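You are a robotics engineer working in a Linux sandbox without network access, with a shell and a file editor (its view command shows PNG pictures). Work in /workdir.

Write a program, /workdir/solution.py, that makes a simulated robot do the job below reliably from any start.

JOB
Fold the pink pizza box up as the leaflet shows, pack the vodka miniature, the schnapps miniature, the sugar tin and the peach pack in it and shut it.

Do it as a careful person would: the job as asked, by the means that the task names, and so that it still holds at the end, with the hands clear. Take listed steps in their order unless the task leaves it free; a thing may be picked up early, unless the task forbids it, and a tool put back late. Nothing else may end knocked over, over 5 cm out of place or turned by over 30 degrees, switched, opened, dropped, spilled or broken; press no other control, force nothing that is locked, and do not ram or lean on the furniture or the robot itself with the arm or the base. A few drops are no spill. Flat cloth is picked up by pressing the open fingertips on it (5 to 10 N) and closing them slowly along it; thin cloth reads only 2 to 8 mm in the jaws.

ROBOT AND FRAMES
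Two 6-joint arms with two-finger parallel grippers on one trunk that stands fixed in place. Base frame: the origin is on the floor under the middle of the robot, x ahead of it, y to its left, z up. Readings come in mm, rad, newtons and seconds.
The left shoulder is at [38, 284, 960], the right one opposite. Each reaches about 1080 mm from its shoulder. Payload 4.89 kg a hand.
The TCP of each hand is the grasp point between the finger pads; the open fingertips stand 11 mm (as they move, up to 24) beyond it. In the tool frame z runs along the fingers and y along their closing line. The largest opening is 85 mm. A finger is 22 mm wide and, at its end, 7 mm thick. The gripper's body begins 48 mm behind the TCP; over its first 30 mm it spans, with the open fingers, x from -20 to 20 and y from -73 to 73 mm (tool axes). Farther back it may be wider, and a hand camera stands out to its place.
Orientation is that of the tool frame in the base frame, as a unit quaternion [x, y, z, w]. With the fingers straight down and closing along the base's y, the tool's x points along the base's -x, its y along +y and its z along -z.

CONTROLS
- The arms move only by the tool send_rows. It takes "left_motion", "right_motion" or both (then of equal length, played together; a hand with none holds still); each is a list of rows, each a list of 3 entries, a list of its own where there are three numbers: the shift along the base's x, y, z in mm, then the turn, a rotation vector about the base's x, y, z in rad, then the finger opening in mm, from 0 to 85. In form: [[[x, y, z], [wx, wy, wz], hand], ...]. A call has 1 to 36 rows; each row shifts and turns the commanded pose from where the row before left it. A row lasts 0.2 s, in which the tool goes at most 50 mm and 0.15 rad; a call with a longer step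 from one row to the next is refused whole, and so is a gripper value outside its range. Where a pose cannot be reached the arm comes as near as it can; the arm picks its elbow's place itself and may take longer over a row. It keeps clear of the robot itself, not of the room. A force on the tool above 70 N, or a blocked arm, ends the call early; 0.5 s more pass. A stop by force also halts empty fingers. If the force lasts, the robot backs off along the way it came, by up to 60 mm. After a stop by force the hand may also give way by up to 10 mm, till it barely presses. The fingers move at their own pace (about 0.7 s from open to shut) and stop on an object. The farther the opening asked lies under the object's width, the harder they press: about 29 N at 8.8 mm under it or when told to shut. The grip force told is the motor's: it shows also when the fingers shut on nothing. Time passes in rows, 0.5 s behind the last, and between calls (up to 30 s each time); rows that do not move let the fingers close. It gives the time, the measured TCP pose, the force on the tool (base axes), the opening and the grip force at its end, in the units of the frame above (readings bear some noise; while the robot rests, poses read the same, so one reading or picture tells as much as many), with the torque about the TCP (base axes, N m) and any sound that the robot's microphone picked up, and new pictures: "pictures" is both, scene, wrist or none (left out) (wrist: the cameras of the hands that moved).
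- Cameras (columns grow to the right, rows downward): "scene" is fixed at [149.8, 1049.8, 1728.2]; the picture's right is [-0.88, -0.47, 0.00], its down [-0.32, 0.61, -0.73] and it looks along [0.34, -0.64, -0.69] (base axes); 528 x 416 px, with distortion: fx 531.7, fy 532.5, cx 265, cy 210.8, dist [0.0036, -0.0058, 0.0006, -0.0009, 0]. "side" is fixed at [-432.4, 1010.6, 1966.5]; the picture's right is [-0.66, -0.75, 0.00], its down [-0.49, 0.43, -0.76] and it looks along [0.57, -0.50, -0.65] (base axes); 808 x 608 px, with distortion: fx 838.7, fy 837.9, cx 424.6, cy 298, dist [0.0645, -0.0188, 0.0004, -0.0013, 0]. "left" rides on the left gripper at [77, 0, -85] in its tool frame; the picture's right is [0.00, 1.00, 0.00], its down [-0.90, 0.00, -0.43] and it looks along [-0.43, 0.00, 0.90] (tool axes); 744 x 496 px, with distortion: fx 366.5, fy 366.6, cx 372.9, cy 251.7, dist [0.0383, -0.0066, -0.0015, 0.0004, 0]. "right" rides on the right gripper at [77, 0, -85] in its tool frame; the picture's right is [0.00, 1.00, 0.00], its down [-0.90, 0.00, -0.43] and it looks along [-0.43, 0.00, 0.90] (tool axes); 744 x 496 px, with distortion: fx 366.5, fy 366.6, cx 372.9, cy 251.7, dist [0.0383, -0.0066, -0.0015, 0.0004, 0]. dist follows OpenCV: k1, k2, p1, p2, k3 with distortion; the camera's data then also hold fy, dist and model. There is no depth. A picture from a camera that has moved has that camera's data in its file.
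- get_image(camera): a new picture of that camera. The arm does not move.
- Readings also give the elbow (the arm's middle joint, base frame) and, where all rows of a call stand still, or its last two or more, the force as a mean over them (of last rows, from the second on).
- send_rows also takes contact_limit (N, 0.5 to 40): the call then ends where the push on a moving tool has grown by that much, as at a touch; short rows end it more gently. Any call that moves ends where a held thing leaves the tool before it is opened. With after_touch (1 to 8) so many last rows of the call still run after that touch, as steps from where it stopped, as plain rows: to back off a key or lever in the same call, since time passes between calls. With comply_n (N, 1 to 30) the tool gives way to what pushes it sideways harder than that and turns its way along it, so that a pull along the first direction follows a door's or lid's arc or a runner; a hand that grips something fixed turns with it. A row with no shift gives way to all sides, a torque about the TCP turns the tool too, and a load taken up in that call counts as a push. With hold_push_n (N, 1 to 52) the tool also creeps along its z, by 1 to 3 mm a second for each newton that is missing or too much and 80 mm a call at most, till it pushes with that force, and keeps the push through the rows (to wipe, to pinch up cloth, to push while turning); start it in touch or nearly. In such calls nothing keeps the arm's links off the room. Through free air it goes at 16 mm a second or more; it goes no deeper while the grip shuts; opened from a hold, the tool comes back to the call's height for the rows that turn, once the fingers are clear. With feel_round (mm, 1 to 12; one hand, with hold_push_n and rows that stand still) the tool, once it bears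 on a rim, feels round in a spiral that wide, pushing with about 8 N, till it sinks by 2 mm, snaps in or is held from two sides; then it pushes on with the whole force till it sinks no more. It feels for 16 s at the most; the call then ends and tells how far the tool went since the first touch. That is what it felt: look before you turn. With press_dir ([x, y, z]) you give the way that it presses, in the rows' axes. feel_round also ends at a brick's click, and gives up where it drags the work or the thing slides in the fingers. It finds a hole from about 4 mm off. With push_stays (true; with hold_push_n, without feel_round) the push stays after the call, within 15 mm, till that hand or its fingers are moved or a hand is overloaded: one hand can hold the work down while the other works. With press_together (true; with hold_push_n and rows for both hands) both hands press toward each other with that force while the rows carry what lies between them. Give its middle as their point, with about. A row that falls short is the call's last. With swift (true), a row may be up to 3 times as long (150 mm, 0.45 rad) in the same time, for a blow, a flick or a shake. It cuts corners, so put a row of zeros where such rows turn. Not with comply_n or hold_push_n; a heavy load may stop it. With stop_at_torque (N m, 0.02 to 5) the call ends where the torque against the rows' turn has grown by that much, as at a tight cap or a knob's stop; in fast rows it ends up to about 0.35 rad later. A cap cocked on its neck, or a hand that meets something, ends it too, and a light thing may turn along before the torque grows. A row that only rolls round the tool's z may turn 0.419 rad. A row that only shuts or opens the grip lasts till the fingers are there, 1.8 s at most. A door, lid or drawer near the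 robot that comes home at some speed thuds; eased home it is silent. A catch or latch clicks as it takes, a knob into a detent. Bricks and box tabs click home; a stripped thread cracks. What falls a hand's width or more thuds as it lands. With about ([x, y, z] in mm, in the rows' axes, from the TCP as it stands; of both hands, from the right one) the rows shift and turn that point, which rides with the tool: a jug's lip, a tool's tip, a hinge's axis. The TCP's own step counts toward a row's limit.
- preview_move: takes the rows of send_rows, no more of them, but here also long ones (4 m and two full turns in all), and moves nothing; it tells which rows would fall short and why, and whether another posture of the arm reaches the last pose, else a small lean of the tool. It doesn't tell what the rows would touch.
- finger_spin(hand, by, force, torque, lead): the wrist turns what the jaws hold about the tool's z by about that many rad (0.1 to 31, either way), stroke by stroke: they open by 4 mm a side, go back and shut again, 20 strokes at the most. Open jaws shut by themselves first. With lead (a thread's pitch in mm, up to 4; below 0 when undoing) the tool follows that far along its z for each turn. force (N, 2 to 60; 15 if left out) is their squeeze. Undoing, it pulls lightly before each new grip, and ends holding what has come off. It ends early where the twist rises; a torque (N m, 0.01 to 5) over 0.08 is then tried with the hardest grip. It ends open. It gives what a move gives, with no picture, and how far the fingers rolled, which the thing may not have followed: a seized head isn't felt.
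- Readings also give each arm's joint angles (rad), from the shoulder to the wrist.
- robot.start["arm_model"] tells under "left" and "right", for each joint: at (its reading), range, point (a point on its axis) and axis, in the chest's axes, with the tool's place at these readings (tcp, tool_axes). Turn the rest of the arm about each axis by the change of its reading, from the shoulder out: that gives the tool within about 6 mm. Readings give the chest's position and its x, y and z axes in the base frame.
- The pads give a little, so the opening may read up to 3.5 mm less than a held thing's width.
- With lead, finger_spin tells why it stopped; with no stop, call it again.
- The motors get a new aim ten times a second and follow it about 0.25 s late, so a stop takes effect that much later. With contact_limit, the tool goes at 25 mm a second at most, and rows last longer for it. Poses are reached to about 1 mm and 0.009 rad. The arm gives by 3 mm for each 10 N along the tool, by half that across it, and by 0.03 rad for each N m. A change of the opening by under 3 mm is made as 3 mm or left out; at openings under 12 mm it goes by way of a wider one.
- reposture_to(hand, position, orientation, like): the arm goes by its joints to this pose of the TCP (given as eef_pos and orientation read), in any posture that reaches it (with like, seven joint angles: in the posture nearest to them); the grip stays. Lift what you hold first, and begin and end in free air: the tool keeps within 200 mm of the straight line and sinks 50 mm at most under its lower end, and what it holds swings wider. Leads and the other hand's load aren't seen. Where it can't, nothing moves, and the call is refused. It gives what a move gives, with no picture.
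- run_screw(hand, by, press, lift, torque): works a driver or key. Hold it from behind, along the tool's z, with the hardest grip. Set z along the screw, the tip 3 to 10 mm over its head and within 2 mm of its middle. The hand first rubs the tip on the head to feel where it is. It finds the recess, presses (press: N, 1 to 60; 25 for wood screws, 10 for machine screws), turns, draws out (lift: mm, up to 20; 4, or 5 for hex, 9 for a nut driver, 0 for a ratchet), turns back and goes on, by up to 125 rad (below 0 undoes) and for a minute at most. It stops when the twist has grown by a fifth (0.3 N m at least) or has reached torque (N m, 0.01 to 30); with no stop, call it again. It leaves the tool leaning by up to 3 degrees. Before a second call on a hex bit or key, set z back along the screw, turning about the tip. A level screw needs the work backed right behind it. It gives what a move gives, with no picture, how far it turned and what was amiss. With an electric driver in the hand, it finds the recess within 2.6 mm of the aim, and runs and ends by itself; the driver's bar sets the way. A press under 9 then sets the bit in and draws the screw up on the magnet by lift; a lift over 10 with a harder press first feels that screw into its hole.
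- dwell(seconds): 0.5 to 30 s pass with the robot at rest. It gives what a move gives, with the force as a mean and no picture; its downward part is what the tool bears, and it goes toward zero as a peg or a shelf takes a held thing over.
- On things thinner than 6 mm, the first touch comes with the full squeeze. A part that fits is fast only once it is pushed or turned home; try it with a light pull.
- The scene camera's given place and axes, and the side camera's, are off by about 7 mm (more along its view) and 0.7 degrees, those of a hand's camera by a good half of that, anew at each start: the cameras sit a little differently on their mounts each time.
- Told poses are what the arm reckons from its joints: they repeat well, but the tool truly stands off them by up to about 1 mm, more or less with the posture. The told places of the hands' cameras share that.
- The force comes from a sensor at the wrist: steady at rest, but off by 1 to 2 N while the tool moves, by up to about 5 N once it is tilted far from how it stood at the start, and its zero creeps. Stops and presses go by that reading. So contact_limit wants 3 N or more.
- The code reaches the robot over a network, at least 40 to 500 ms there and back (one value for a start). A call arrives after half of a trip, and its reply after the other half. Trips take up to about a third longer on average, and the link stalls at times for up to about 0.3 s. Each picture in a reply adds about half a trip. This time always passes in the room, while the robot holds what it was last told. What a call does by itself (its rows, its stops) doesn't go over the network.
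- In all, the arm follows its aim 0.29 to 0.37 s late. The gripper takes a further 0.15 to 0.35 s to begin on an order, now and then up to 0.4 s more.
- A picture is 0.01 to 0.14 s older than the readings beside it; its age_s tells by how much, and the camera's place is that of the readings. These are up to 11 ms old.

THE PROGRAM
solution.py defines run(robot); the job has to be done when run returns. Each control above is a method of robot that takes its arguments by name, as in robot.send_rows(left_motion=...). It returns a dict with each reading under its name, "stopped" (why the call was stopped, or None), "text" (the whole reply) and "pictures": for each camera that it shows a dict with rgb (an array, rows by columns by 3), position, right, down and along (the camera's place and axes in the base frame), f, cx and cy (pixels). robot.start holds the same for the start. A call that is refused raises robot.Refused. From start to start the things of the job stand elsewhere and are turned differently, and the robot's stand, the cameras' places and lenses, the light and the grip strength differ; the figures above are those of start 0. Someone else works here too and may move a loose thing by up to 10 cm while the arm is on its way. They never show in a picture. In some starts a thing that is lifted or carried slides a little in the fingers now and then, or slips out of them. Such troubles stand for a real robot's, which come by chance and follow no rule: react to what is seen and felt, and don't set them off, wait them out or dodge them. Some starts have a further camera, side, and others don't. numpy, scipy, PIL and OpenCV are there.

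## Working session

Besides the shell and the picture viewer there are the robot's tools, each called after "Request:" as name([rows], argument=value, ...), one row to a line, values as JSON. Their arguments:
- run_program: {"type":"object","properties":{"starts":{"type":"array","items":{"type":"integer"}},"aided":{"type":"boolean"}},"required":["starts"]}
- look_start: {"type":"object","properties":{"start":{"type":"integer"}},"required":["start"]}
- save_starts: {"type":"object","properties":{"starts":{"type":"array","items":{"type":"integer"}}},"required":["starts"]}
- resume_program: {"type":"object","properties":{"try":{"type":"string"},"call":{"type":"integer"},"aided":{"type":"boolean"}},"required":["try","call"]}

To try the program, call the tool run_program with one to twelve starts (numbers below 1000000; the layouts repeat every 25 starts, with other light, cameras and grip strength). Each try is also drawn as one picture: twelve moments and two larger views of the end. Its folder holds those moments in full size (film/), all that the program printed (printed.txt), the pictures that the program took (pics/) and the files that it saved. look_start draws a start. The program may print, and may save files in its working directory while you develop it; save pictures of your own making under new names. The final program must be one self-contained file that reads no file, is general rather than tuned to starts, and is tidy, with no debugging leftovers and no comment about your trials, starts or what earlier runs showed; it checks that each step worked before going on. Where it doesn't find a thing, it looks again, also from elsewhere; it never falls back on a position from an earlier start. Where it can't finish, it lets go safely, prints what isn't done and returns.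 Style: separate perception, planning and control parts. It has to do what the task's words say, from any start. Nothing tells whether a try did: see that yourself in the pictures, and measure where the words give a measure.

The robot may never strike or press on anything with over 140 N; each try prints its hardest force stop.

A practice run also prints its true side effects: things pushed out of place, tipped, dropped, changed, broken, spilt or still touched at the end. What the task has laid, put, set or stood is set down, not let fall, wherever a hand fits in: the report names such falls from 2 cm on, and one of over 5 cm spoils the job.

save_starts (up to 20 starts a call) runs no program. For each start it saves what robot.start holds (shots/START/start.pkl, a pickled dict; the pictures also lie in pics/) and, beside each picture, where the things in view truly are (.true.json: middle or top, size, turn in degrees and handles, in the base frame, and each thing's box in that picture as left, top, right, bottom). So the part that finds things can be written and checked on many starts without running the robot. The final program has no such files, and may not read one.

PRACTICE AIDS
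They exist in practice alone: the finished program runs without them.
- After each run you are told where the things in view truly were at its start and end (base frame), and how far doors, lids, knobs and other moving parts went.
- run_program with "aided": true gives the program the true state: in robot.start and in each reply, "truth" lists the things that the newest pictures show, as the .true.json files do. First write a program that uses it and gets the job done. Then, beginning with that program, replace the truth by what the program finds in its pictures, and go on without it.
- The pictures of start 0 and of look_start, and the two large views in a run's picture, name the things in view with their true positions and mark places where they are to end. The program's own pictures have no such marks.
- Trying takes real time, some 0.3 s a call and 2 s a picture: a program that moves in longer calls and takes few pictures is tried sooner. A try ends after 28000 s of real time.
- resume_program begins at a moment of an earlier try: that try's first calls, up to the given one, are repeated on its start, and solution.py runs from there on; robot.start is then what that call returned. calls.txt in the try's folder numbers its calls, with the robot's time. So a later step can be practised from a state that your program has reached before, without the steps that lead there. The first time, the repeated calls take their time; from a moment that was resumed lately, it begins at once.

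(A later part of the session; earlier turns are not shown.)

Request:
resume_program(try="runs/025_start0", call=199, aided=true)

```text
start 0: the program ran to its end; ended at 510 s after 19 calls; force stops 0; side effects: kit box lid is still touched; picture: runs/026_start0/film.png
truly, at the start (base frame, mm): pink pizza box middle [626.0, 184.0, 741.0], turned 46.0 degrees; vodka miniature middle [709.0, -117.0, 750.0], turned 136.0 degrees; pink pizza box inside top [625.0, 185.0, 743.0], turned 46.0 degrees; schnapps miniature middle [769.0, -263.0, 750.0], turned 128.0 degrees; sugar tin middle [922.0, -61.0, 750.0], turned -158.0 degrees; peach pack middle [816.0, -144.0, 750.0], turned 95.0 degrees; pink pizza box front wall middle [709.0, 102.0, 741.0], turned to -0.0 degrees (shut 90.0, open 0.0); pink pizza box right side middle [715.0, 274.0, 741.0], turned to 0.0 degrees (shut 90.0, open 0.0); pink pizza box wall top middle [729.0, 83.0, 741.0], turned to -0.0 degrees (shut 90.0, open 0.0); pink pizza box right front ear middle [798.0, 191.0, 741.0], turned to -0.0 degrees (shut 90.0, open 0.0); pink pizza box inner wall middle [749.0, 64.0, 741.0], turned to 0.0 degrees (shut 90.0, open 0.0); pink pizza box back wall middle [543.0, 265.0, 741.0], turned to -0.0 degrees (shut 90.0, open 0.0); pink pizza box left side middle [538.0, 94.0, 741.0], turned to 0.0 degrees (shut 90.0, open 0.0); pink pizza box right back ear middle [632.0, 355.0, 741.0], turned to 0.0 degrees (shut 90.0, open 0.0); pink pizza box left front ear middle [622.0, 12.0, 741.0], turned to -0.0 degrees (shut 90.0, open 0.0); leaflet middle [906.0, 353.0, 873.0], turned -60.0 degrees
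truly, at the end (base frame, mm): pink pizza box middle [609.0, 203.0, 741.0], turned 45.0 degrees; vodka miniature middle [709.0, -117.0, 750.0], turned 136.0 degrees; sugar tin middle [922.0, -61.0, 750.0], turned -158.0 degrees; pink pizza box lid flap middle [656.0, 156.0, 844.0], turned to 96.4 degrees (shut 90.0, open 0.0); pink pizza box front wall middle [674.0, 138.0, 766.0], turned to 89.5 degrees (shut 90.0, open 0.0); pink pizza box wall top middle [671.0, 141.0, 791.0], turned to 80.5 degrees (shut 90.0, open 0.0); pink pizza box inner wall middle [669.0, 143.0, 768.0], turned to 98.5 degrees (shut 90.0, open 0.0); pink pizza box right front ear middle [723.0, 192.0, 766.0], turned to 89.6 degrees (shut 90.0, open 0.0); pink pizza box lid middle [597.0, 216.0, 827.0], turned to 70.5 degrees (shut 90.0, open 0.0); pink pizza box right lid wing middle [672.0, 275.0, 811.0], turned to 96.1 degrees (shut 90.0, open 0.0); pink pizza box left lid wing middle [536.0, 141.0, 811.0], turned to 93.7 degrees (shut 90.0, open 0.0); pink pizza box right side middle [681.0, 275.0, 766.0], turned to 89.2 degrees (shut 90.0, open 0.0); pink pizza box left side middle [537.0, 132.0, 766.0], turned to 90.1 degrees (shut 90.0, open 0.0); pink pizza box back wall middle [543.0, 270.0, 766.0], turned to 84.6 degrees (shut 90.0, open 0.0); pink pizza box right back ear middle [599.0, 319.0, 766.0], turned to 89.2 degrees (shut 90.0, open 0.0); leaflet middle [906.0, 353.0, 873.0], turned -60.0 degrees
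truly, parts that move: pink pizza box front wall turns from 90 (shut) to 0 (open) degrees: -0 at the start, -0 to 89.5 on the way, 89.5 at the end; pink pizza box right side turns from 90 (shut) to 0 (open) degrees: 0 at the start, 0 to 90 on the way, 89.2 at the end; pink pizza box wall top turns from 90 (shut) to 0 (open) degrees: -0 at the start, -0 to 80.5 on the way, 80.5 at the end; pink pizza box right front ear turns from 90 (shut) to 0 (open) degrees: -0 at the start, -0 to 89.6 on the way, 89.6 at the end; pink pizza box inner wall turns from 90 (shut) to 0 (open) degrees: 0 at the start, 0 to 98.5 on the way, 98.5 at the end; pink pizza box back wall turns from 90 (shut) to 0 (open) degrees: -0 at the start, -0.1 to 90.5 on the way, 84.6 at the end; pink pizza box left side turns from 90 (shut) to 0 (open) degrees: 0 at the start, 0 to 90.4 on the way, 90.1 at the end; pink pizza box right back ear turns from 90 (shut) to 0 (open) degrees: 0 at the start, 0 to 90 on the way, 89.2 at the end
=43.3 LID=18.3 LW=94.2 RW=96.7 FL=90.7
5 t=481.7 lid90 L [ -0.4  71.3 211.9] e[-0.4  0.5 -0.2] g84.9/0.3 FL [ 0.4  0.1 -0.5] FR [ 0.1  1.1 -1.7] box [-1. -0.  2.] 0 t0 LBE=88.3 RBE=87.9 BW=67.2 LID=23.4 LW=94.2 RW=96.7 FL=90.7
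6 t=484.2 lid120 L [ -0.6 -11.8 196.1] e[-0.6  0.  -0.8] g68.1/0.4 FL [-0.4 -0.2  0.4] FR [ 0.1  1.4 -1.5] box [-1. -1.  2.] 0 t0 LBE=89.6 RBE=89.6 BW=89.4 LID=30.6 LW=94.2 RW=96.7 FL=90.7
7 t=485.7 lid140 L [ -0.2 -34.8 168.1] e[-0.2 -0.  -0.4] g34.5/0.7 FL [ 0.4 -0.3  2.6] FR [-0.1  1.5 -1.5] box [-1.  1.  1.] 0 t0 LBE=90.0 RBE=90.0 BW=90.5 LID=49.2 LW=94.2 RW=96.7 FL=96.3
8 t=487.6 lid155 L [ -0.4 -44.2 141.2] e[-0.4 -0.7  3.8] g25.5/29.1 FL [-0.3 -4.5 11.5] FR [ 0.1  1.5 -1.4] box [-1.  1.  2.] 0 t0 LBE=89.2 RBE=89.1 BW=84.0 LID=68.4 LW=94.0 RW=96.5 FL=124.0
   TEXT ['stopped in row 4 (left hand): the held thing left the tool; the commanded pose is now the measured one']
9 t=489.2 lid165! L [ -0.5 -48.3 113.3] e[0. 0. 0.] g0.0/23.0 FL [-0.3 -0.1  0.8] FR [-0.1  1.6 -1.6] box [-1. 25.  1.] 0 t0 LBE=89.5 RBE=89.5 BW=89.0 LID=78.5 LW=93.7 RW=96.1 FL=96.7
10 t=490.3 lid170 L [  0.1 -50.5 101.3] e[0.1 0.5 0.1] g0.0/23.6 FL [-0.9 -0.6  1.6] FR [ 0.   1.6 -1.7] box [ 0. 25.  1.] 0 t0 LBE=90.0 RBE=90.0 BW=90.5 LID=81.0 LW=93.7 RW=96.1 FL=96.5
11 t=491.4 lid175 L [ -0.4 -52.8  88. ] e[-0.4  0.  -0.6] g0.0/23.3 FL [-0.4 -0.6  1.3] FR [-0.1  1.5 -1.6] box [-1. 26.  1.] 0 t0 LBE=90.0 RBE=90.0 BW=90.5 LID=85.5 LW=93.7 RW=96.1 FL=96.5
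12 t=492.5 lid179 L [  0.6 -53.4  78.7] e[0.6 0.1 0.2] g0.0/19.1 FL [-0.4 -0.6  1.3] FR [-0.1  1.3 -1.6] box [-1. 26.  1.] 0 t0 LBE=90.0 RBE=90.0 BW=90.5 LID=88.6 LW=93.7 RW=96.1 FL=96.4
13 t=493.4 lid181 L [  0.6 -53.5  74.8] e[0.6 0.  1.3] g0.0/23.6 FL [-1.3  1.4  5. ] FR [-0.2  0.8 -2.9] box [-1. 26.  1.] 0 t0 LBE=90.0 RBE=90.0 BW=90.5 LID=89.9 LW=93.7 RW=96.1 FL=96.4
14 t=503.9 dwell FL [-1.1  1.7  4.9] FR [-0.1  0.7 -2.6] box [-1. 26.  1.] 0 t0 LBE=90.0 RBE=90.0 BW=90.5 LID=89.9 LW=93.7 RW=96.1 FL=96.4
15 t=505.0 ease L [  0.6 -53.1  82.9] e[ 0.6  0.2 -0.7] g0.0/23.4 FL [-0.9  0.2  0.8] FR [-0.5  1.8 -1.4] box [-1. 26.  1.] 0 t0 LBE=89.6 RBE=89.6 BW=89.5 LID=88.1 LW=93.7 RW=96.1 FL=96.4
16 t=506.1 ease L [  0.4 -41.8 148. ] e[ 0.4  0.1 -0.5] g16.8/0.1 FL [-0.6  0.2  0.2] FR [-0.2  1.6 -1.6] box [-1. 26.  1.] 0 t0 LBE=89.3 RBE=89.2 BW=84.6 LID=70.6 LW=93.7 RW=96.1 FL=96.4
17 t=509.7 dwell FL [-0.4 -0.1  0.3] FR [-0.3  1.7 -1.8] box [-1. 26.  1.] 0 t0 LBE=89.3 RBE=89.2 BW=84.6 LID=70.5 LW=93.7 RW=96.1 FL=96.4
```

```bash
cd /workdir && ls && ls dev runs && cat dev/lib0.py
```

```text
dev
pics
runs
shots
solution.py
start0
dev:
common.py
lib0.py
m.png
m2.png
mont.py
reach.py

runs:
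003_start18
004_start4
005_start0
006_start0
007_start0
008_start0
009_start0
010_start0
011_start0
012_start0
013_start0
014_start0
015_start0
016_start0
017_start0
018_start0
019_start0
020_start0
021_start0
022_start0
023_start0
024_start0
025_start0
026_start0
import numpy as np, cv2, json, pickle, time
from scipy.spatial.transform import Rotation as Rot, Slerp
np.set_printoptions(precision=1, suppress=True, linewidth=200)
H=('left','right')
def unit(v):
    v=np.asarray(v,float); return v/np.linalg.norm(v)
def rot(axis,deg): return Rot.from_rotvec(unit(axis)*np.radians(deg)).as_matrix()
X,Y,Z=np.eye(3)
def dirv(deg): return np.array([np.cos(np.radians(deg)),np.sin(np.radians(deg)),0])
def ori(cam,lean=0,toward=0):
    """camera side (tool x) azimuth; the wrist leans by lean toward azimuth"""
    x=dirv(cam); R=np.c_[x,np.cross(-Z,x),-Z]
    return rot(np.cross(Z,dirv(toward)),lean)@R
CAM_P=np.array([77.,0,-85]); CAM_R=np.array([[0,1,0],[-0.9028,0,-0.43],[-0.43,0,0.9028]]).T
def tool_for_cam(pos,along,down):
    a=unit(along); d=unit(np.array(down)-a*np.dot(a,down)); r=np.cross(d,a)
    R=np.c_[r,d,a]@CAM_R.T
    R=Rot.from_matrix(R).as_matrix()
    return np.array(pos)-R@CAM_P,R
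SHORT={'left side':'LS','right side':'RS','left front ear':'LFE','right front ear':'RFE','left back ear':'LBE','right back ear':'RBE','front wall':'FW','wall top':'WT','inner wall':'IW','back wall':'BW','lid':'LID','left lid wing':'LW','right lid wing':'RW','lid flap':'FL'}
HIDE=[]
class Rig:
    def __init__(s,robot):
        s.r=robot; s.last=robot.start; s.T={}; s.p={}; s.R={}; s.n=0
        s.sync(); s.g={h:float(np.clip(s.last[h+'_grip_width'],0,85)) for h in H}
        for h in H:
            if s.g[h]<3: s.g[h]=0.
        s.note(robot.start)
        if 'pink pizza box' not in s.T: s.pic('side'); s.pic('scene')
        s.frame()
    def frame(s):
        b=s.T['pink pizza box']; s.c=np.array(b['centre'][:2]+[740.]); s.yaw=b['yaw']
        P={'front wall':(0,-91.5),'back wall':(0,91.5),'left side':(-101.5,0),'right side':(101.5,0)}
        pr=[(0j,complex(*b['centre'][:2]))]+[(complex(*v),complex(*s.T['pink pizza box '+k]['pivot'][:2])) for k,v in P.items() if 'pink pizza box '+k in s.fresh]
        if len(pr)>2:
            a,c=np.array(pr).T; r=((c-c.mean())*np.conj(a-a.mean())).sum(); r/=abs(r); t=c.mean()-r*a.mean(); s.c=np.array([t.real,t.imag,740.]); s.yaw=np.degrees(np.angle(r))
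        s.B=rot(Z,s.yaw)
    def pic(s,cam):
        o=s.r.get_image(camera=cam); s.note(o); return o
    def note(s,o):
        if 'left_eef_pos' in o: s.last=o
        s.fresh=[]
        for x in o.get('truth') or []: s.T[x['name']]=x; s.fresh.append(x['name'])
    def sync(s,hs=H):
        for h in hs:
            s.p[h]=np.array(s.last[h+'_eef_pos'],float); s.R[h]=Rot.from_quat(s.last[h+'_orientation']).as_matrix()
    def state(s):
        b=s.T['pink pizza box']
        return f"box {((np.array(b['centre'])-s.c)@s.B).round()} {b['yaw']-s.yaw:.0f} t{b['tilt']} "+' '.join(f"{v}={s.T['pink pizza box '+k]['now']:.1f}{'' if 'pink pizza box '+k in s.fresh else '?'}" for k,v in SHORT.items() if v not in HIDE and 'pink pizza box '+k in s.T and s.T['pink pizza box '+k]['now']**2>0.3)
    def at(s,h,tip=(0,0,0),cmd=False):
        if cmd: return (s.p[h]+s.R[h]@tip-s.c)@s.B
        R=Rot.from_quat(s.last[h+'_orientation']).as_matrix()
        return (np.array(s.last[h+'_eef_pos'])+R@tip-s.c)@s.B
    def rows(s,h,p,R,g,tip,step,turn,n=None):
        tip=np.array(tip,float); R0=s.R[h]; q0=s.p[h]+R0@tip
        q1=q0 if p is None else s.c+s.B@np.array(p,float); R=R0 if R is None else s.B@R; g=s.g[h] if g is None else g
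        w=Rot.from_matrix(R@R0.T).as_rotvec()
        n=n or max(1,int(np.ceil(np.linalg.norm(q1-q0)/step)),int(np.ceil(np.linalg.norm(w)/turn)))
        out=[]
        for i in range(1,n+1):
            Ri=Rot.from_rotvec(w*i/n).as_matrix()@R0; pi=q0+(q1-q0)*i/n-Ri@tip
            out.append([list(map(float,pi-s.p[h])),list(map(float,w/n)),float(g)]); s.p[h]=pi; s.R[h]=Ri
        s.g[h]=g
        return out
    def send(s,rows,tips,tag='',free=False,**kw):
        n=max(len(r) for r in rows.values())
        for h,r in rows.items(): r+= [[[0,0,0],[0,0,0],s.g[h]]]*(n-len(r))
        pics=kw.pop('pictures',None)
        for i in range(0,n,36):
            k=dict(kw)
            if pics and i+36>=n: k['pictures']=pics
            o=s.r.send_rows(**{h+'_motion':r[i:i+36] for h,r in rows.items()},**k); s.note(o); s.n+=1
            extra=[l for l in o['text'].split('\n') if not l.startswith(('time_s','left_','right_','chest','left joints allow','right joints allow'))]
            extra=[x for x in extra if 'as much as was asked' not in x]
            if extra: print('   TEXT',extra)
            if o['stopped'] or 'hold_push_n' in kw or 'comply_n' in kw: s.sync(rows)
            elif free and i+36>=n:
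                for h in rows:
                    e=np.array(o[h+'_eef_pos'])-s.p[h]; s.p[h]=s.p[h]+np.where(abs(e)>1.4,e,0.3*e)
            if o['stopped']: break
        if tag or not free: print(f"{s.n} t={o['time_s']} {tag}{'!' if o['stopped'] else ''}",' '.join(f"{h[0].upper()} {s.at(h,tips[h])} e{s.at(h,tips[h])-s.at(h,tips[h],True)} g{o[h+'_grip_width']}/{o[h+'_finger_force']}" for h in rows),'FL',np.array(o['left_force'])@s.B,'FR',np.array(o['right_force'])@s.B,s.state())
        return o
    def go(s,h,p=None,R=None,g=None,tip=(0,0,0),step=40,turn=0.14,wait=0,**kw):
        return s.path(h,[(p,R,g)],tip,step,turn,wait,**kw)
    def path(s,h,pts,tip=(0,0,0),step=40,turn=0.14,wait=0,**kw):
        rows=[]
        for pt in pts:
            p,R,g=(tuple(pt)+(None,None))[:3] if isinstance(pt,tuple) else (pt,None,None)
            rows+=s.rows(h,p,R,g,tip,step,turn)
        rows+=[[[0,0,0],[0,0,0],float(s.g[h])]]*wait
        return s.send({h:rows},{h:tip},**kw)
    def dwell(s,t):
        o=s.r.dwell(seconds=t); s.note(o); s.n+=1; print(f"{s.n} t={o['time_s']} dwell",'FL',np.array(o['left_force'])@s.B,'FR',np.array(o['right_force'])@s.B,s.state()); return o
SHUT=np.array([0,0,24.])

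def ext(w): return 23.9-56.88+np.sqrt(57.15**2-(w/2-5.5)**2)
def pad(R,u,w):
    return np.array([0,np.sign(R[:,1]@u)*w/2,ext(w)])
def V(x,y,z=0.): return np.array([x,y,z],float)
def up(g,h,z=110):
    p=g.at(h,SHUT,True); g.go(h,[p[0],p[1],z],tip=SHUT,free=True,tag='up')
def hold(g,h,p,R,f=35,z=3):
    g.frame()
    g.go(h,V(*p,110),R,0,tip=SHUT,free=True)
    low=11*abs(R[2,0])+7*abs(R[2,1])
    o=g.go(h,V(*p,z+2+low),tip=SHUT,free=True); f0=np.array(o[h+'_force'])
    o=g.go(h,tip=SHUT,wait=7,hold_push_n=f,push_stays=True,press_dir=[0,0,-1],tag='hold')
    d=(np.array(o[h+'_force'])-f0)@g.B/3.5; d[2]=0
    g.go(h,g.at(h,SHUT,True)+d,tip=SHUT,wait=3,hold_push_n=f,push_stays=True,press_dir=[0,0,-1],tag='hold')
def arcpt(h,u,a,r,off=1.5):
    a=np.radians(a); return h+u*(r*np.cos(a)+off*np.sin(a))+Z*(1.5+r*np.sin(a)-off*np.cos(a))
def lift(g,hand,h,az,L,cam,first=22,to=45,F=18,w=85,tilt=3.5):
    g.frame()
    u=dirv(az); R=ori(cam,tilt,az); tip=pad(R,u,w); h=V(*h)
    g.path(hand,[(h+u*(L+5)+Z*110,R,w),h+u*(L+5)+Z*4],tip=tip,free=True)
    g.go(hand,h+u*(L+5)-Z*3,tip=tip,step=2,contact_limit=3)
    z=g.at(hand,tip)[2]; h=h+Z*(z-0.5)
    g.path(hand,[arcpt(h,u,0,L+4)-Z*2,arcpt(h,u,0,L-8)-Z*2],tip=tip,step=2,contact_limit=9)
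    h=h+u*((g.at(hand,tip)-h)@u-L)
    g.path(hand,[arcpt(h,u,0,L)-Z]*5+[arcpt(h,u,a,L) for a in np.linspace(0,first,8)[1:]],tip=tip,hold_push_n=F,press_dir=list(map(float,-g.B@u)),push_stays=True,tag='first')
    g.path(hand,[arcpt(h,u,first/2,L+7),arcpt(h,u,0,L+8)],tip=tip,step=8,tag='down',free=True)
    g.go(hand,arcpt(h,u,0,L-8),tip=tip,step=2,contact_limit=5)
    h=h+u*((g.at(hand,tip)-h)@u-L)
    o=g.path(hand,[arcpt(h,u,0,L-3)]+[arcpt(h,u,a,L-3) for a in np.linspace(0,to,9)[1:]],tip=tip,step=8,wait=2,tag='second')
    assert np.array(o[hand+'_force'])@g.B@u>2
    return h,u,tip
def over(g,hand,h,u,tip,L,top,t):
    r=0.75*L
    g.path(hand,[arcpt(h,u,a,r) for a in np.linspace(90,top,6)],tip=tip,step=8,wait=2,tag='over')
    for i in range(t//4): g.dwell(3.5)
    g.path(hand,[arcpt(h,u,a,r) for a in (115,90)]+[h+u*35+Z*(L-5),h+u*35+Z*110],tip=tip,step=20,free=True,tag='released')
def ear(g,hand,sx,sy,R,top,t,z=26,r=42):
    h=V(sx*103,sy*88.2,z)
    def P(a):
        a=np.radians(a); d=V(-sx*np.sin(a),sy*np.cos(a)); n=V(sx*np.cos(a),sy*np.sin(a))
        pts=np.array([[x,y,0] for x in(-11,11) for y in(-7,7)]+[[x,y,k] for x in(-10,10) for y in(-14,14) for k in(-8,-22)])@R.T
        return h+d*r+n*(1.5-(pts@n).min())+Z*np.interp(np.degrees(a),[30,85],[-3,3])
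    g.go(hand,P(-45)+Z*80,R,0,tip=SHUT,free=True)
    g.go(hand,P(-45),tip=SHUT,free=True)
    g.path(hand,[P(a) for a in np.linspace(-30,85,10)],tip=SHUT,step=12,wait=1,tag='ear')
    g.path(hand,[P(a) for a in np.linspace(95,top,5)],tip=SHUT,step=12,wait=1,tag='ear')
    g.dwell(t)
    g.path(hand,[P(a) for a in np.linspace(top,60,5)[1:]]+[P(60)+Z*80],tip=SHUT,step=30,free=True,tag='released')
def tcp(R,u,w,p):
    return (np.array(p,float)-R@pad(R,u,w),R,float(w))
def over2(g,hand,h,az,cam,L,top,t,tilt=5):
    u=dirv(az); R=ori(cam,tilt,az); r=L-11
    g.path(hand,[tcp(R,u,w,arcpt(h,u,a,rr)) for a,rr,w in zip(np.linspace(50,85,8),np.linspace(L-4,r,8),np.linspace(78,24,8))],step=15,wait=2,tag='raise')
    g.path(hand,[tcp(R,u,24,arcpt(h,u,a,r)) for a in np.linspace(95,top,8)],step=8,wait=2,tag='over')
    for i in range(t//4): g.dwell(3.5)
    g.path(hand,[tcp(R,u,24,arcpt(h,u,a,r)) for a in (140,120,100,85,75)]+[tcp(R,u,24,h+u*12+Z*110)],step=20,free=True,tag='released')
def lift2(g,hand,h,az,L,cam,F=12,w=85):
    g.frame()
    u=dirv(az); R=ori(cam,3,az); tip=pad(R,u,w); h=V(*h)
    g.go(hand,h+u*(L+5)+Z*110,R,w,tip=tip,free=True)
    g.go(hand,h+u*(L+5)+Z*4,tip=tip,free=True)
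    g.go(hand,h+u*(L+5)-Z*3,tip=tip,step=2,contact_limit=3)
    z=g.at(hand,tip)[2]; h=h+Z*(z-0.8)
    g.go(hand,arcpt(h,u,0,L-8),tip=tip,step=2,contact_limit=5)
    h=h+u*((g.at(hand,tip)-h)@u-L)
    kw=dict(tip=tip,hold_push_n=F,press_dir=list(map(float,-g.B@u)),push_stays=True,tag='first')
    g.path(hand,[arcpt(h,u,0,L)]*4+[(arcpt(h,u,a,L-0.011*a*a),ori(cam,3+a,az)) for a in np.linspace(0,24,13)[1:]],**kw)
    return h,u

def square(g,hand,sx,R):
    e=11*abs(R[0,0])+12*abs(R[0,1])
    g.path(hand,[(V(sx*(120+e),-70,70),R,0),V(sx*(120+e),-70,40)],tip=SHUT,free=True)
    g.path(hand,[V(sx*(101+e),-70,40)],tip=SHUT,step=6,tag='square')
    g.path(hand,[V(sx*(112+e),-70,42),V(sx*(112+e),-70,100)],tip=SHUT,free=True,tag='squared')
def lidpt(bw,lid,s,n):
    a=np.radians(bw); b=np.radians(bw+lid)
    return V(0,91.5+49.1*np.cos(a)+s*np.cos(b)-n*np.sin(b),1.5+49.1*np.sin(a)+s*np.sin(b)+n*np.cos(b))
```

```bash
cd /workdir && diff dev/lib0.py runs/026_start0/solution.py; cat runs/026_start0/printed.txt | tail -60; tail -25 runs/026_start0/calls.txt | cut -c1-200
```

```text
172a173,191
> def split(t):
>     bw=np.interp(t,[0,36,112,200],[0,20,90,90]); return bw,t-bw
> def run(robot):
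>     HIDE.extend('LS RS FW WT IW LFE RFE'.split())
>     g=Rig(robot); h='left'; u=Y
>     def P(t): return tcp(ori(0,np.interp(t,[40,100,150],[25,10,0]),90),u,np.interp(t,[110,160],[85,0]),lidpt(*split(t),145,-1.5))
>     g.path(h,[P(t) for t in (125,130)],tag='lid')
>     g.dwell(5)
>     g.path(h,[P(t) for t in np.arange(120,59,-10)],tag='back')
>     g.path('right',[V(0,-45,70),V(0,-125,80),V(0,-125,25),V(0,-104,25)],tip=SHUT,free=True,tag='block')
>     for a,b in((65,90),(95,120),(125,140),(145,155),(160,165),(170,170),(175,175),(179,179),(181,181)):
>         o=g.path(h,[P(t) for t in np.arange(a,b+1,5)],step=20 if b<145 else 8,tag=f'lid{b}')
>         if abs(o['left_force'][2])>15: break
>     else:
>         g.dwell(10)
>         g.path(h,[P(177)],step=8,tag='ease')
>     g.path(h,[P(150)],tag='ease')
>     g.dwell(3)
>     g.pic('right');g.pic('left')
1 t=468.1 lid L [ -0.  -24.  184.7] e[ 0.   0.6 -0.2] g50.7/0.7 FL [-0.2  1.6  1.1] FR [-0.4  1.4 24.2] box [-0. -0.  1.] 0 t0 LBE=90.0 RBE=90.0 BW=90.5 LID=39.1 LW=94.2 RW=96.7 FL=90.9
2 t=473.6 dwell FL [0.1 0.6 1.9] FR [ 0.1  2.4 24. ] box [-0. -0.  1.] 0 t0 LBE=90.0 RBE=90.0 BW=90.5 LID=39.1 LW=94.2 RW=96.7 FL=90.7
3 t=475.7 back L [  0.1 165.5 183. ] e[ 0.1  0.1 -0.7] g84.9/0.1 FL [ 0.4 -1.   0.6] FR [-0.4  1.8 24.3] box [-0. -0.  1.] 0 t0 LBE=86.6 RBE=85.6 BW=43.3 LID=18.4 LW=94.2 RW=96.7 FL=90.7
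4 t=478.9 block R [  -3.3 -103.7   13.1] e[-0.2 -0.1 -0.1] g0.0/22.9 FL [ 0.6 -0.4 -0.1] FR [ 0.   1.3 -1.8] box [-1.  1.  1.] 0 t0 LBE=86.6 RBE=85.6 BW=43.3 LID=18.3 LW=94.2 RW=96.7 FL=90.7
5 t=481.7 lid90 L [ -0.4  71.3 211.9] e[-0.4  0.5 -0.2] g84.9/0.3 FL [ 0.4  0.1 -0.5] FR [ 0.1  1.1 -1.7] box [-1. -0.  2.] 0 t0 LBE=88.3 RBE=87.9 BW=67.2 LID=23.4 LW=94.2 RW=96.7 FL=90.7
6 t=484.2 lid120 L [ -0.6 -11.8 196.1] e[-0.6  0.  -0.8] g68.1/0.4 FL [-0.4 -0.2  0.4] FR [ 0.1  1.4 -1.5] box [-1. -1.  2.] 0 t0 LBE=89.6 RBE=89.6 BW=89.4 LID=30.6 LW=94.2 RW=96.7 FL=90.7
7 t=485.7 lid140 L [ -0.2 -34.8 168.1] e[-0.2 -0.  -0.4] g34.5/0.7 FL [ 0.4 -0.3  2.6] FR [-0.1  1.5 -1.5] box [-1.  1.  1.] 0 t0 LBE=90.0 RBE=90.0 BW=90.5 LID=49.2 LW=94.2 RW=96.7 FL=96.3
8 t=487.6 lid155 L [ -0.4 -44.2 141.2] e[-0.4 -0.7  3.8] g25.5/29.1 FL [-0.3 -4.5 11.5] FR [ 0.1  1.5 -1.4] box [-1.  1.  2.] 0 t0 LBE=89.2 RBE=89.1 BW=84.0 LID=68.4 LW=94.0 RW=96.5 FL=124.0
   TEXT ['stopped in row 4 (left hand): the held thing left the tool; the commanded pose is now the measured one']
9 t=489.2 lid165! L [ -0.5 -48.3 113.3] e[0. 0. 0.] g0.0/23.0 FL [-0.3 -0.1  0.8] FR [-0.1  1.6 -1.6] box [-1. 25.  1.] 0 t0 LBE=89.5 RBE=89.5 BW=89.0 LID=78.5 LW=93.7 RW=96.1 FL=96.7
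10 t=490.3 lid170 L [  0.1 -50.5 101.3] e[0.1 0.5 0.1] g0.0/23.6 FL [-0.9 -0.6  1.6] FR [ 0.   1.6 -1.7] box [ 0. 25.  1.] 0 t0 LBE=90.0 RBE=90.0 BW=90.5 LID=81.0 LW=93.7 RW=96.1 FL=96.5
11 t=491.4 lid175 L [ -0.4 -52.8  88. ] e[-0.4  0.  -0.6] g0.0/23.3 FL [-0.4 -0.6  1.3] FR [-0.1  1.5 -1.6] box [-1. 26.  1.] 0 t0 LBE=90.0 RBE=90.0 BW=90.5 LID=85.5 LW=93.7 RW=96.1 FL=96.5
12 t=492.5 lid179 L [  0.6 -53.4  78.7] e[0.6 0.1 0.2] g0.0/19.1 FL [-0.4 -0.6  1.3] FR [-0.1  1.3 -1.6] box [-1. 26.  1.] 0 t0 LBE=90.0 RBE=90.0 BW=90.5 LID=88.6 LW=93.7 RW=96.1 FL=96.4
13 t=493.4 lid181 L [  0.6 -53.5  74.8] e[0.6 0.  1.3] g0.0/23.6 FL [-1.3  1.4  5. ] FR [-0.2  0.8 -2.9] box [-1. 26.  1.] 0 t0 LBE=90.0 RBE=90.0 BW=90.5 LID=89.9 LW=93.7 RW=96.1 FL=96.4
14 t=503.9 dwell FL [-1.1  1.7  4.9] FR [-0.1  0.7 -2.6] box [-1. 26.  1.] 0 t0 LBE=90.0 RBE=90.0 BW=90.5 LID=89.9 LW=93.7 RW=96.1 FL=96.4
15 t=505.0 ease L [  0.6 -53.1  82.9] e[ 0.6  0.2 -0.7] g0.0/23.4 FL [-0.9  0.2  0.8] FR [-0.5  1.8 -1.4] box [-1. 26.  1.] 0 t0 LBE=89.6 RBE=89.6 BW=89.5 LID=88.1 LW=93.7 RW=96.1 FL=96.4
16 t=506.1 ease L [  0.4 -41.8 148. ] e[ 0.4  0.1 -0.5] g16.8/0.1 FL [-0.6  0.2  0.2] FR [-0.2  1.6 -1.6] box [-1. 26.  1.] 0 t0 LBE=89.3 RBE=89.2 BW=84.6 LID=70.6 LW=93.7 RW=96.1 FL=96.4
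17 t=509.7 dwell FL [-0.4 -0.1  0.3] FR [-0.3  1.7 -1.8] box [-1. 26.  1.] 0 t0 LBE=89.3 RBE=89.2 BW=84.6 LID=70.5 LW=93.7 RW=96.1 FL=96.4
194 457.0 s send_rows
195 457.9 s send_rows
196 460.6 s send_rows
197 462.8 s send_rows
198 464.7 s send_rows
199 466.6 s send_rows
200 468.1 s send_rows
201 473.6 s dwell
202 475.7 s send_rows
203 478.9 s send_rows
204 481.7 s send_rows
205 484.2 s send_rows
206 485.7 s send_rows
207 487.6 s send_rows
208 489.2 s send_rows
209 490.3 s send_rows
210 491.4 s send_rows
211 492.5 s send_rows
212 493.4 s send_rows
213 503.9 s dwell
214 505.0 s send_rows
215 506.1 s send_rows
216 509.7 s dwell
217 509.8 s get_image
218 509.9 s get_image
```

```bash
cd /workdir && ls runs/004_start4/pics | head -30; ls runs/026_start0 runs/026_start0/pics; cat dev/mont.py; cat dev/common.py; python3 -c "
import json
t=json.load(open('shots/0/pics/000_scene.true.json'))
for x in (t if isinstance(t,list) else t.get('things',t)): print(x)
"
```

```text
000_left.json
000_left.png
000_right.json
000_right.png
000_scene.json
000_scene.png
000_side.json
000_side.png
001_left.json
001_left.png
002_left.json
002_left.png
003_left.json
003_left.png
005_left.json
005_left.png
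006_left.json
006_left.png
008_left.json
008_left.png
008_scene.json
008_scene.png
009_left.json
009_left.png
010_left.json
010_left.png
011_left.json
011_left.png
013_left.json
013_left.png
runs/026_start0:
calls.txt
film
film.png
pics
printed.txt
solution.py

runs/026_start0/pics:
275_right.json
275_right.png
276_left.json
276_left.png
import sys,cv2,glob,numpy as np,os
# usage: mont.py run-glob pattern cols width
run=sorted(glob.glob('/workdir/runs/'+sys.argv[1]+'*'))[-1]
fs=[]
for pat in sys.argv[2].split(','):
    if pat.startswith('-'): fs+=sorted(glob.glob(run+'/pics/*.png'))[int(pat):]
    elif '/' in pat: fs+=sorted(glob.glob(run+'/'+pat+'*.png'))
    else: fs+=sorted(glob.glob(run+'/pics/'+pat+'*.png'))
cols=int(sys.argv[3]) if len(sys.argv)>3 else 2; W=int(sys.argv[4]) if len(sys.argv)>4 else 640; Hh=W*2//3
ims=[]
for f in fs:
    im=cv2.imread(f); k=min(W/im.shape[1],Hh/im.shape[0]); im=cv2.resize(im,None,fx=k,fy=k,interpolation=cv2.INTER_AREA if k<1 else cv2.INTER_CUBIC)
    c=np.zeros((Hh,W,3),'u1'); im=im[:Hh,:W]; c[:im.shape[0],:im.shape[1]]=im; cv2.putText(c,os.path.basename(f)[:-4],(4,14),0,0.5,(0,255,255)); ims.append(c)
while len(ims)%cols: ims.append(np.zeros((Hh,W,3),'u1'))
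cv2.imwrite('/workdir/dev/m.png',np.vstack([np.hstack(ims[i:i+cols]) for i in range(0,len(ims),cols)]))
import json,pickle,glob,numpy as np,cv2
def truth(s):
    T={}
    for f in sorted(glob.glob(f'/workdir/shots/{s}/pics/*.true.json')):
        for t in json.load(open(f))['things']:
            T[t['name']]=t
    return T
def start(s): return pickle.load(open(f'/workdir/shots/{s}/start.pkl','rb'))
def loadpic(path):
    c=json.load(open(path[:-4]+'.json')); c={k:(np.array(v,float) if isinstance(v,list) else v) for k,v in c.items()}
    c['rgb']=cv2.imread(path)[:,:,::-1].copy(); return c
def proj(c,P):
    P=np.asarray(P,float); d=P-c['position']; z=d@c['along']; x=d@c['right']/z; y=d@c['down']/z
    k1,k2,p1,p2,k3=c['dist']; r=x*x+y*y; f=1+k1*r+k2*r*r
    return np.stack([c['f']*(x*f+2*p1*x*y+p2*(r+2*x*x))+c['cx'],c['fy']*(y*f+p1*(r+2*y*y)+2*p2*x*y)+c['cy']],-1)
def Rz(a): return np.array([[np.cos(a),-np.sin(a),0],[np.sin(a),np.cos(a),0],[0,0,1]])
{'name': 'pink pizza box', 'centre': [626.0, 184.0, 741.0], 'size': [203.0, 183.0, 3.0], 'yaw': 46.0, 'tilt': 0, 'foot_top_z': [740.0, 743.0], 'box': [210, 192, 304, 256]}
{'name': 'vodka miniature', 'centre': [709.0, -117.0, 750.0], 'size': [44.0, 94.0, 21.0], 'yaw': 136.0, 'tilt': 0, 'foot_top_z': [740.0, 761.0], 'box': [261, 142, 293, 159]}
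{'name': 'pink pizza box inside', 'top': [625.0, 185.0, 743.0], 'size': [176.0, 146.0], 'yaw': 46.0}
{'name': 'schnapps miniature', 'centre': [769.0, -263.0, 750.0], 'size': [44.0, 94.0, 21.0], 'yaw': 128.0, 'tilt': 0, 'foot_top_z': [740.0, 761.0], 'box': [266, 114, 296, 128]}
{'name': 'sugar tin', 'centre': [922.0, -61.0, 750.0], 'size': [53.0, 53.0, 20.0], 'yaw': -158.0, 'tilt': 0, 'foot_top_z': [740.0, 760.0], 'box': [200, 133, 217, 148]}
{'name': 'peach pack', 'centre': [816.0, -144.0, 750.0], 'size': [48.0, 75.0, 20.0], 'yaw': 95.0, 'tilt': 0, 'foot_top_z': [740.0, 760.0], 'box': [237, 126, 265, 145]}
{'name': 'pink pizza box front wall', 'centre': [709.0, 102.0, 741.0], 'moves': 'turns', 'axis': [-0.7, -0.71, 0.0], 'pivot': [692.0, 120.0, 741.0], 'now': -0.0, 'shut_open': [90.0, 0.0], 'box': [205, 181, 280, 208]}
{'name': 'pink pizza box right side', 'centre': [715.0, 274.0, 741.0], 'moves': 'turns', 'axis': [0.71, -0.7, 0.0], 'pivot': [697.0, 256.0, 741.0], 'now': 0.0, 'shut_open': [90.0, 0.0], 'box': [192, 209, 227, 261]}
{'name': 'pink pizza box wall top', 'centre': [729.0, 83.0, 741.0], 'moves': 'turns', 'axis': [-0.7, -0.71, 0.0], 'pivot': [726.0, 85.0, 741.0], 'now': -0.0, 'shut_open': [90.0, 0.0], 'box': [206, 180, 273, 196]}
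{'name': 'pink pizza box right front ear', 'centre': [798.0, 191.0, 741.0], 'handles': [[811.0, 172.0, 741.0]], 'moves': 'turns', 'axis': [-0.7, -0.71, 0.0], 'pivot': [778.0, 212.0, 741.0], 'now': -0.0, 'shut_open': [90.0, 0.0], 'box': [189, 195, 209, 212]}
{'name': 'pink pizza box inner wall', 'centre': [749.0, 64.0, 741.0], 'handles': [[760.0, 52.0, 741.0]], 'moves': 'turns', 'axis': [-0.7, -0.71, 0.0], 'pivot': [731.0, 81.0, 741.0], 'now': 0.0, 'shut_open': [90.0, 0.0], 'box': [203, 171, 272, 194]}
{'name': 'pink pizza box back wall', 'centre': [543.0, 265.0, 741.0], 'moves': 'turns', 'axis': [0.7, 0.71, 0.0], 'pivot': [561.0, 248.0, 741.0], 'now': -0.0, 'shut_open': [90.0, 0.0], 'box': [228, 238, 311, 272]}
{'name': 'pink pizza box left side', 'centre': [538.0, 94.0, 741.0], 'moves': 'turns', 'axis': [-0.71, 0.7, 0.0], 'pivot': [555.0, 111.0, 741.0], 'now': 0.0, 'shut_open': [90.0, 0.0], 'box': [280, 190, 321, 237]}
{'name': 'pink pizza box right back ear', 'centre': [632.0, 355.0, 741.0], 'handles': [[614.0, 367.0, 741.0]], 'moves': 'turns', 'axis': [0.7, 0.71, 0.0], 'pivot': [652.0, 336.0, 741.0], 'now': 0.0, 'shut_open': [90.0, 0.0], 'box': [209, 256, 232, 277]}
{'name': 'pink pizza box left front ear', 'centre': [622.0, 12.0, 741.0], 'handles': [[645.0, 3.0, 741.0]], 'moves': 'turns', 'axis': [-0.7, -0.71, 0.0], 'pivot': [600.0, 32.0, 741.0], 'now': -0.0, 'shut_open': [90.0, 0.0], 'box': [275, 177, 297, 193]}
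{'name': 'leaflet', 'centre': [906.0, 353.0, 873.0], 'size': [420.0, 193.0, 265.0], 'yaw': -60.0, 'tilt': 0, 'foot_top_z': [740.0, 1005.0], 'box': [64, 97, 173, 296]}
```

```bash
cd /workdir && python3 dev/mont.py 004 001_left,002_left,003_left,005_left,006_left 2 744 && cp dev/m.png dev/m2.png; python3 dev/mont.py 026 -2 2 744
```

```text
(no output)
```

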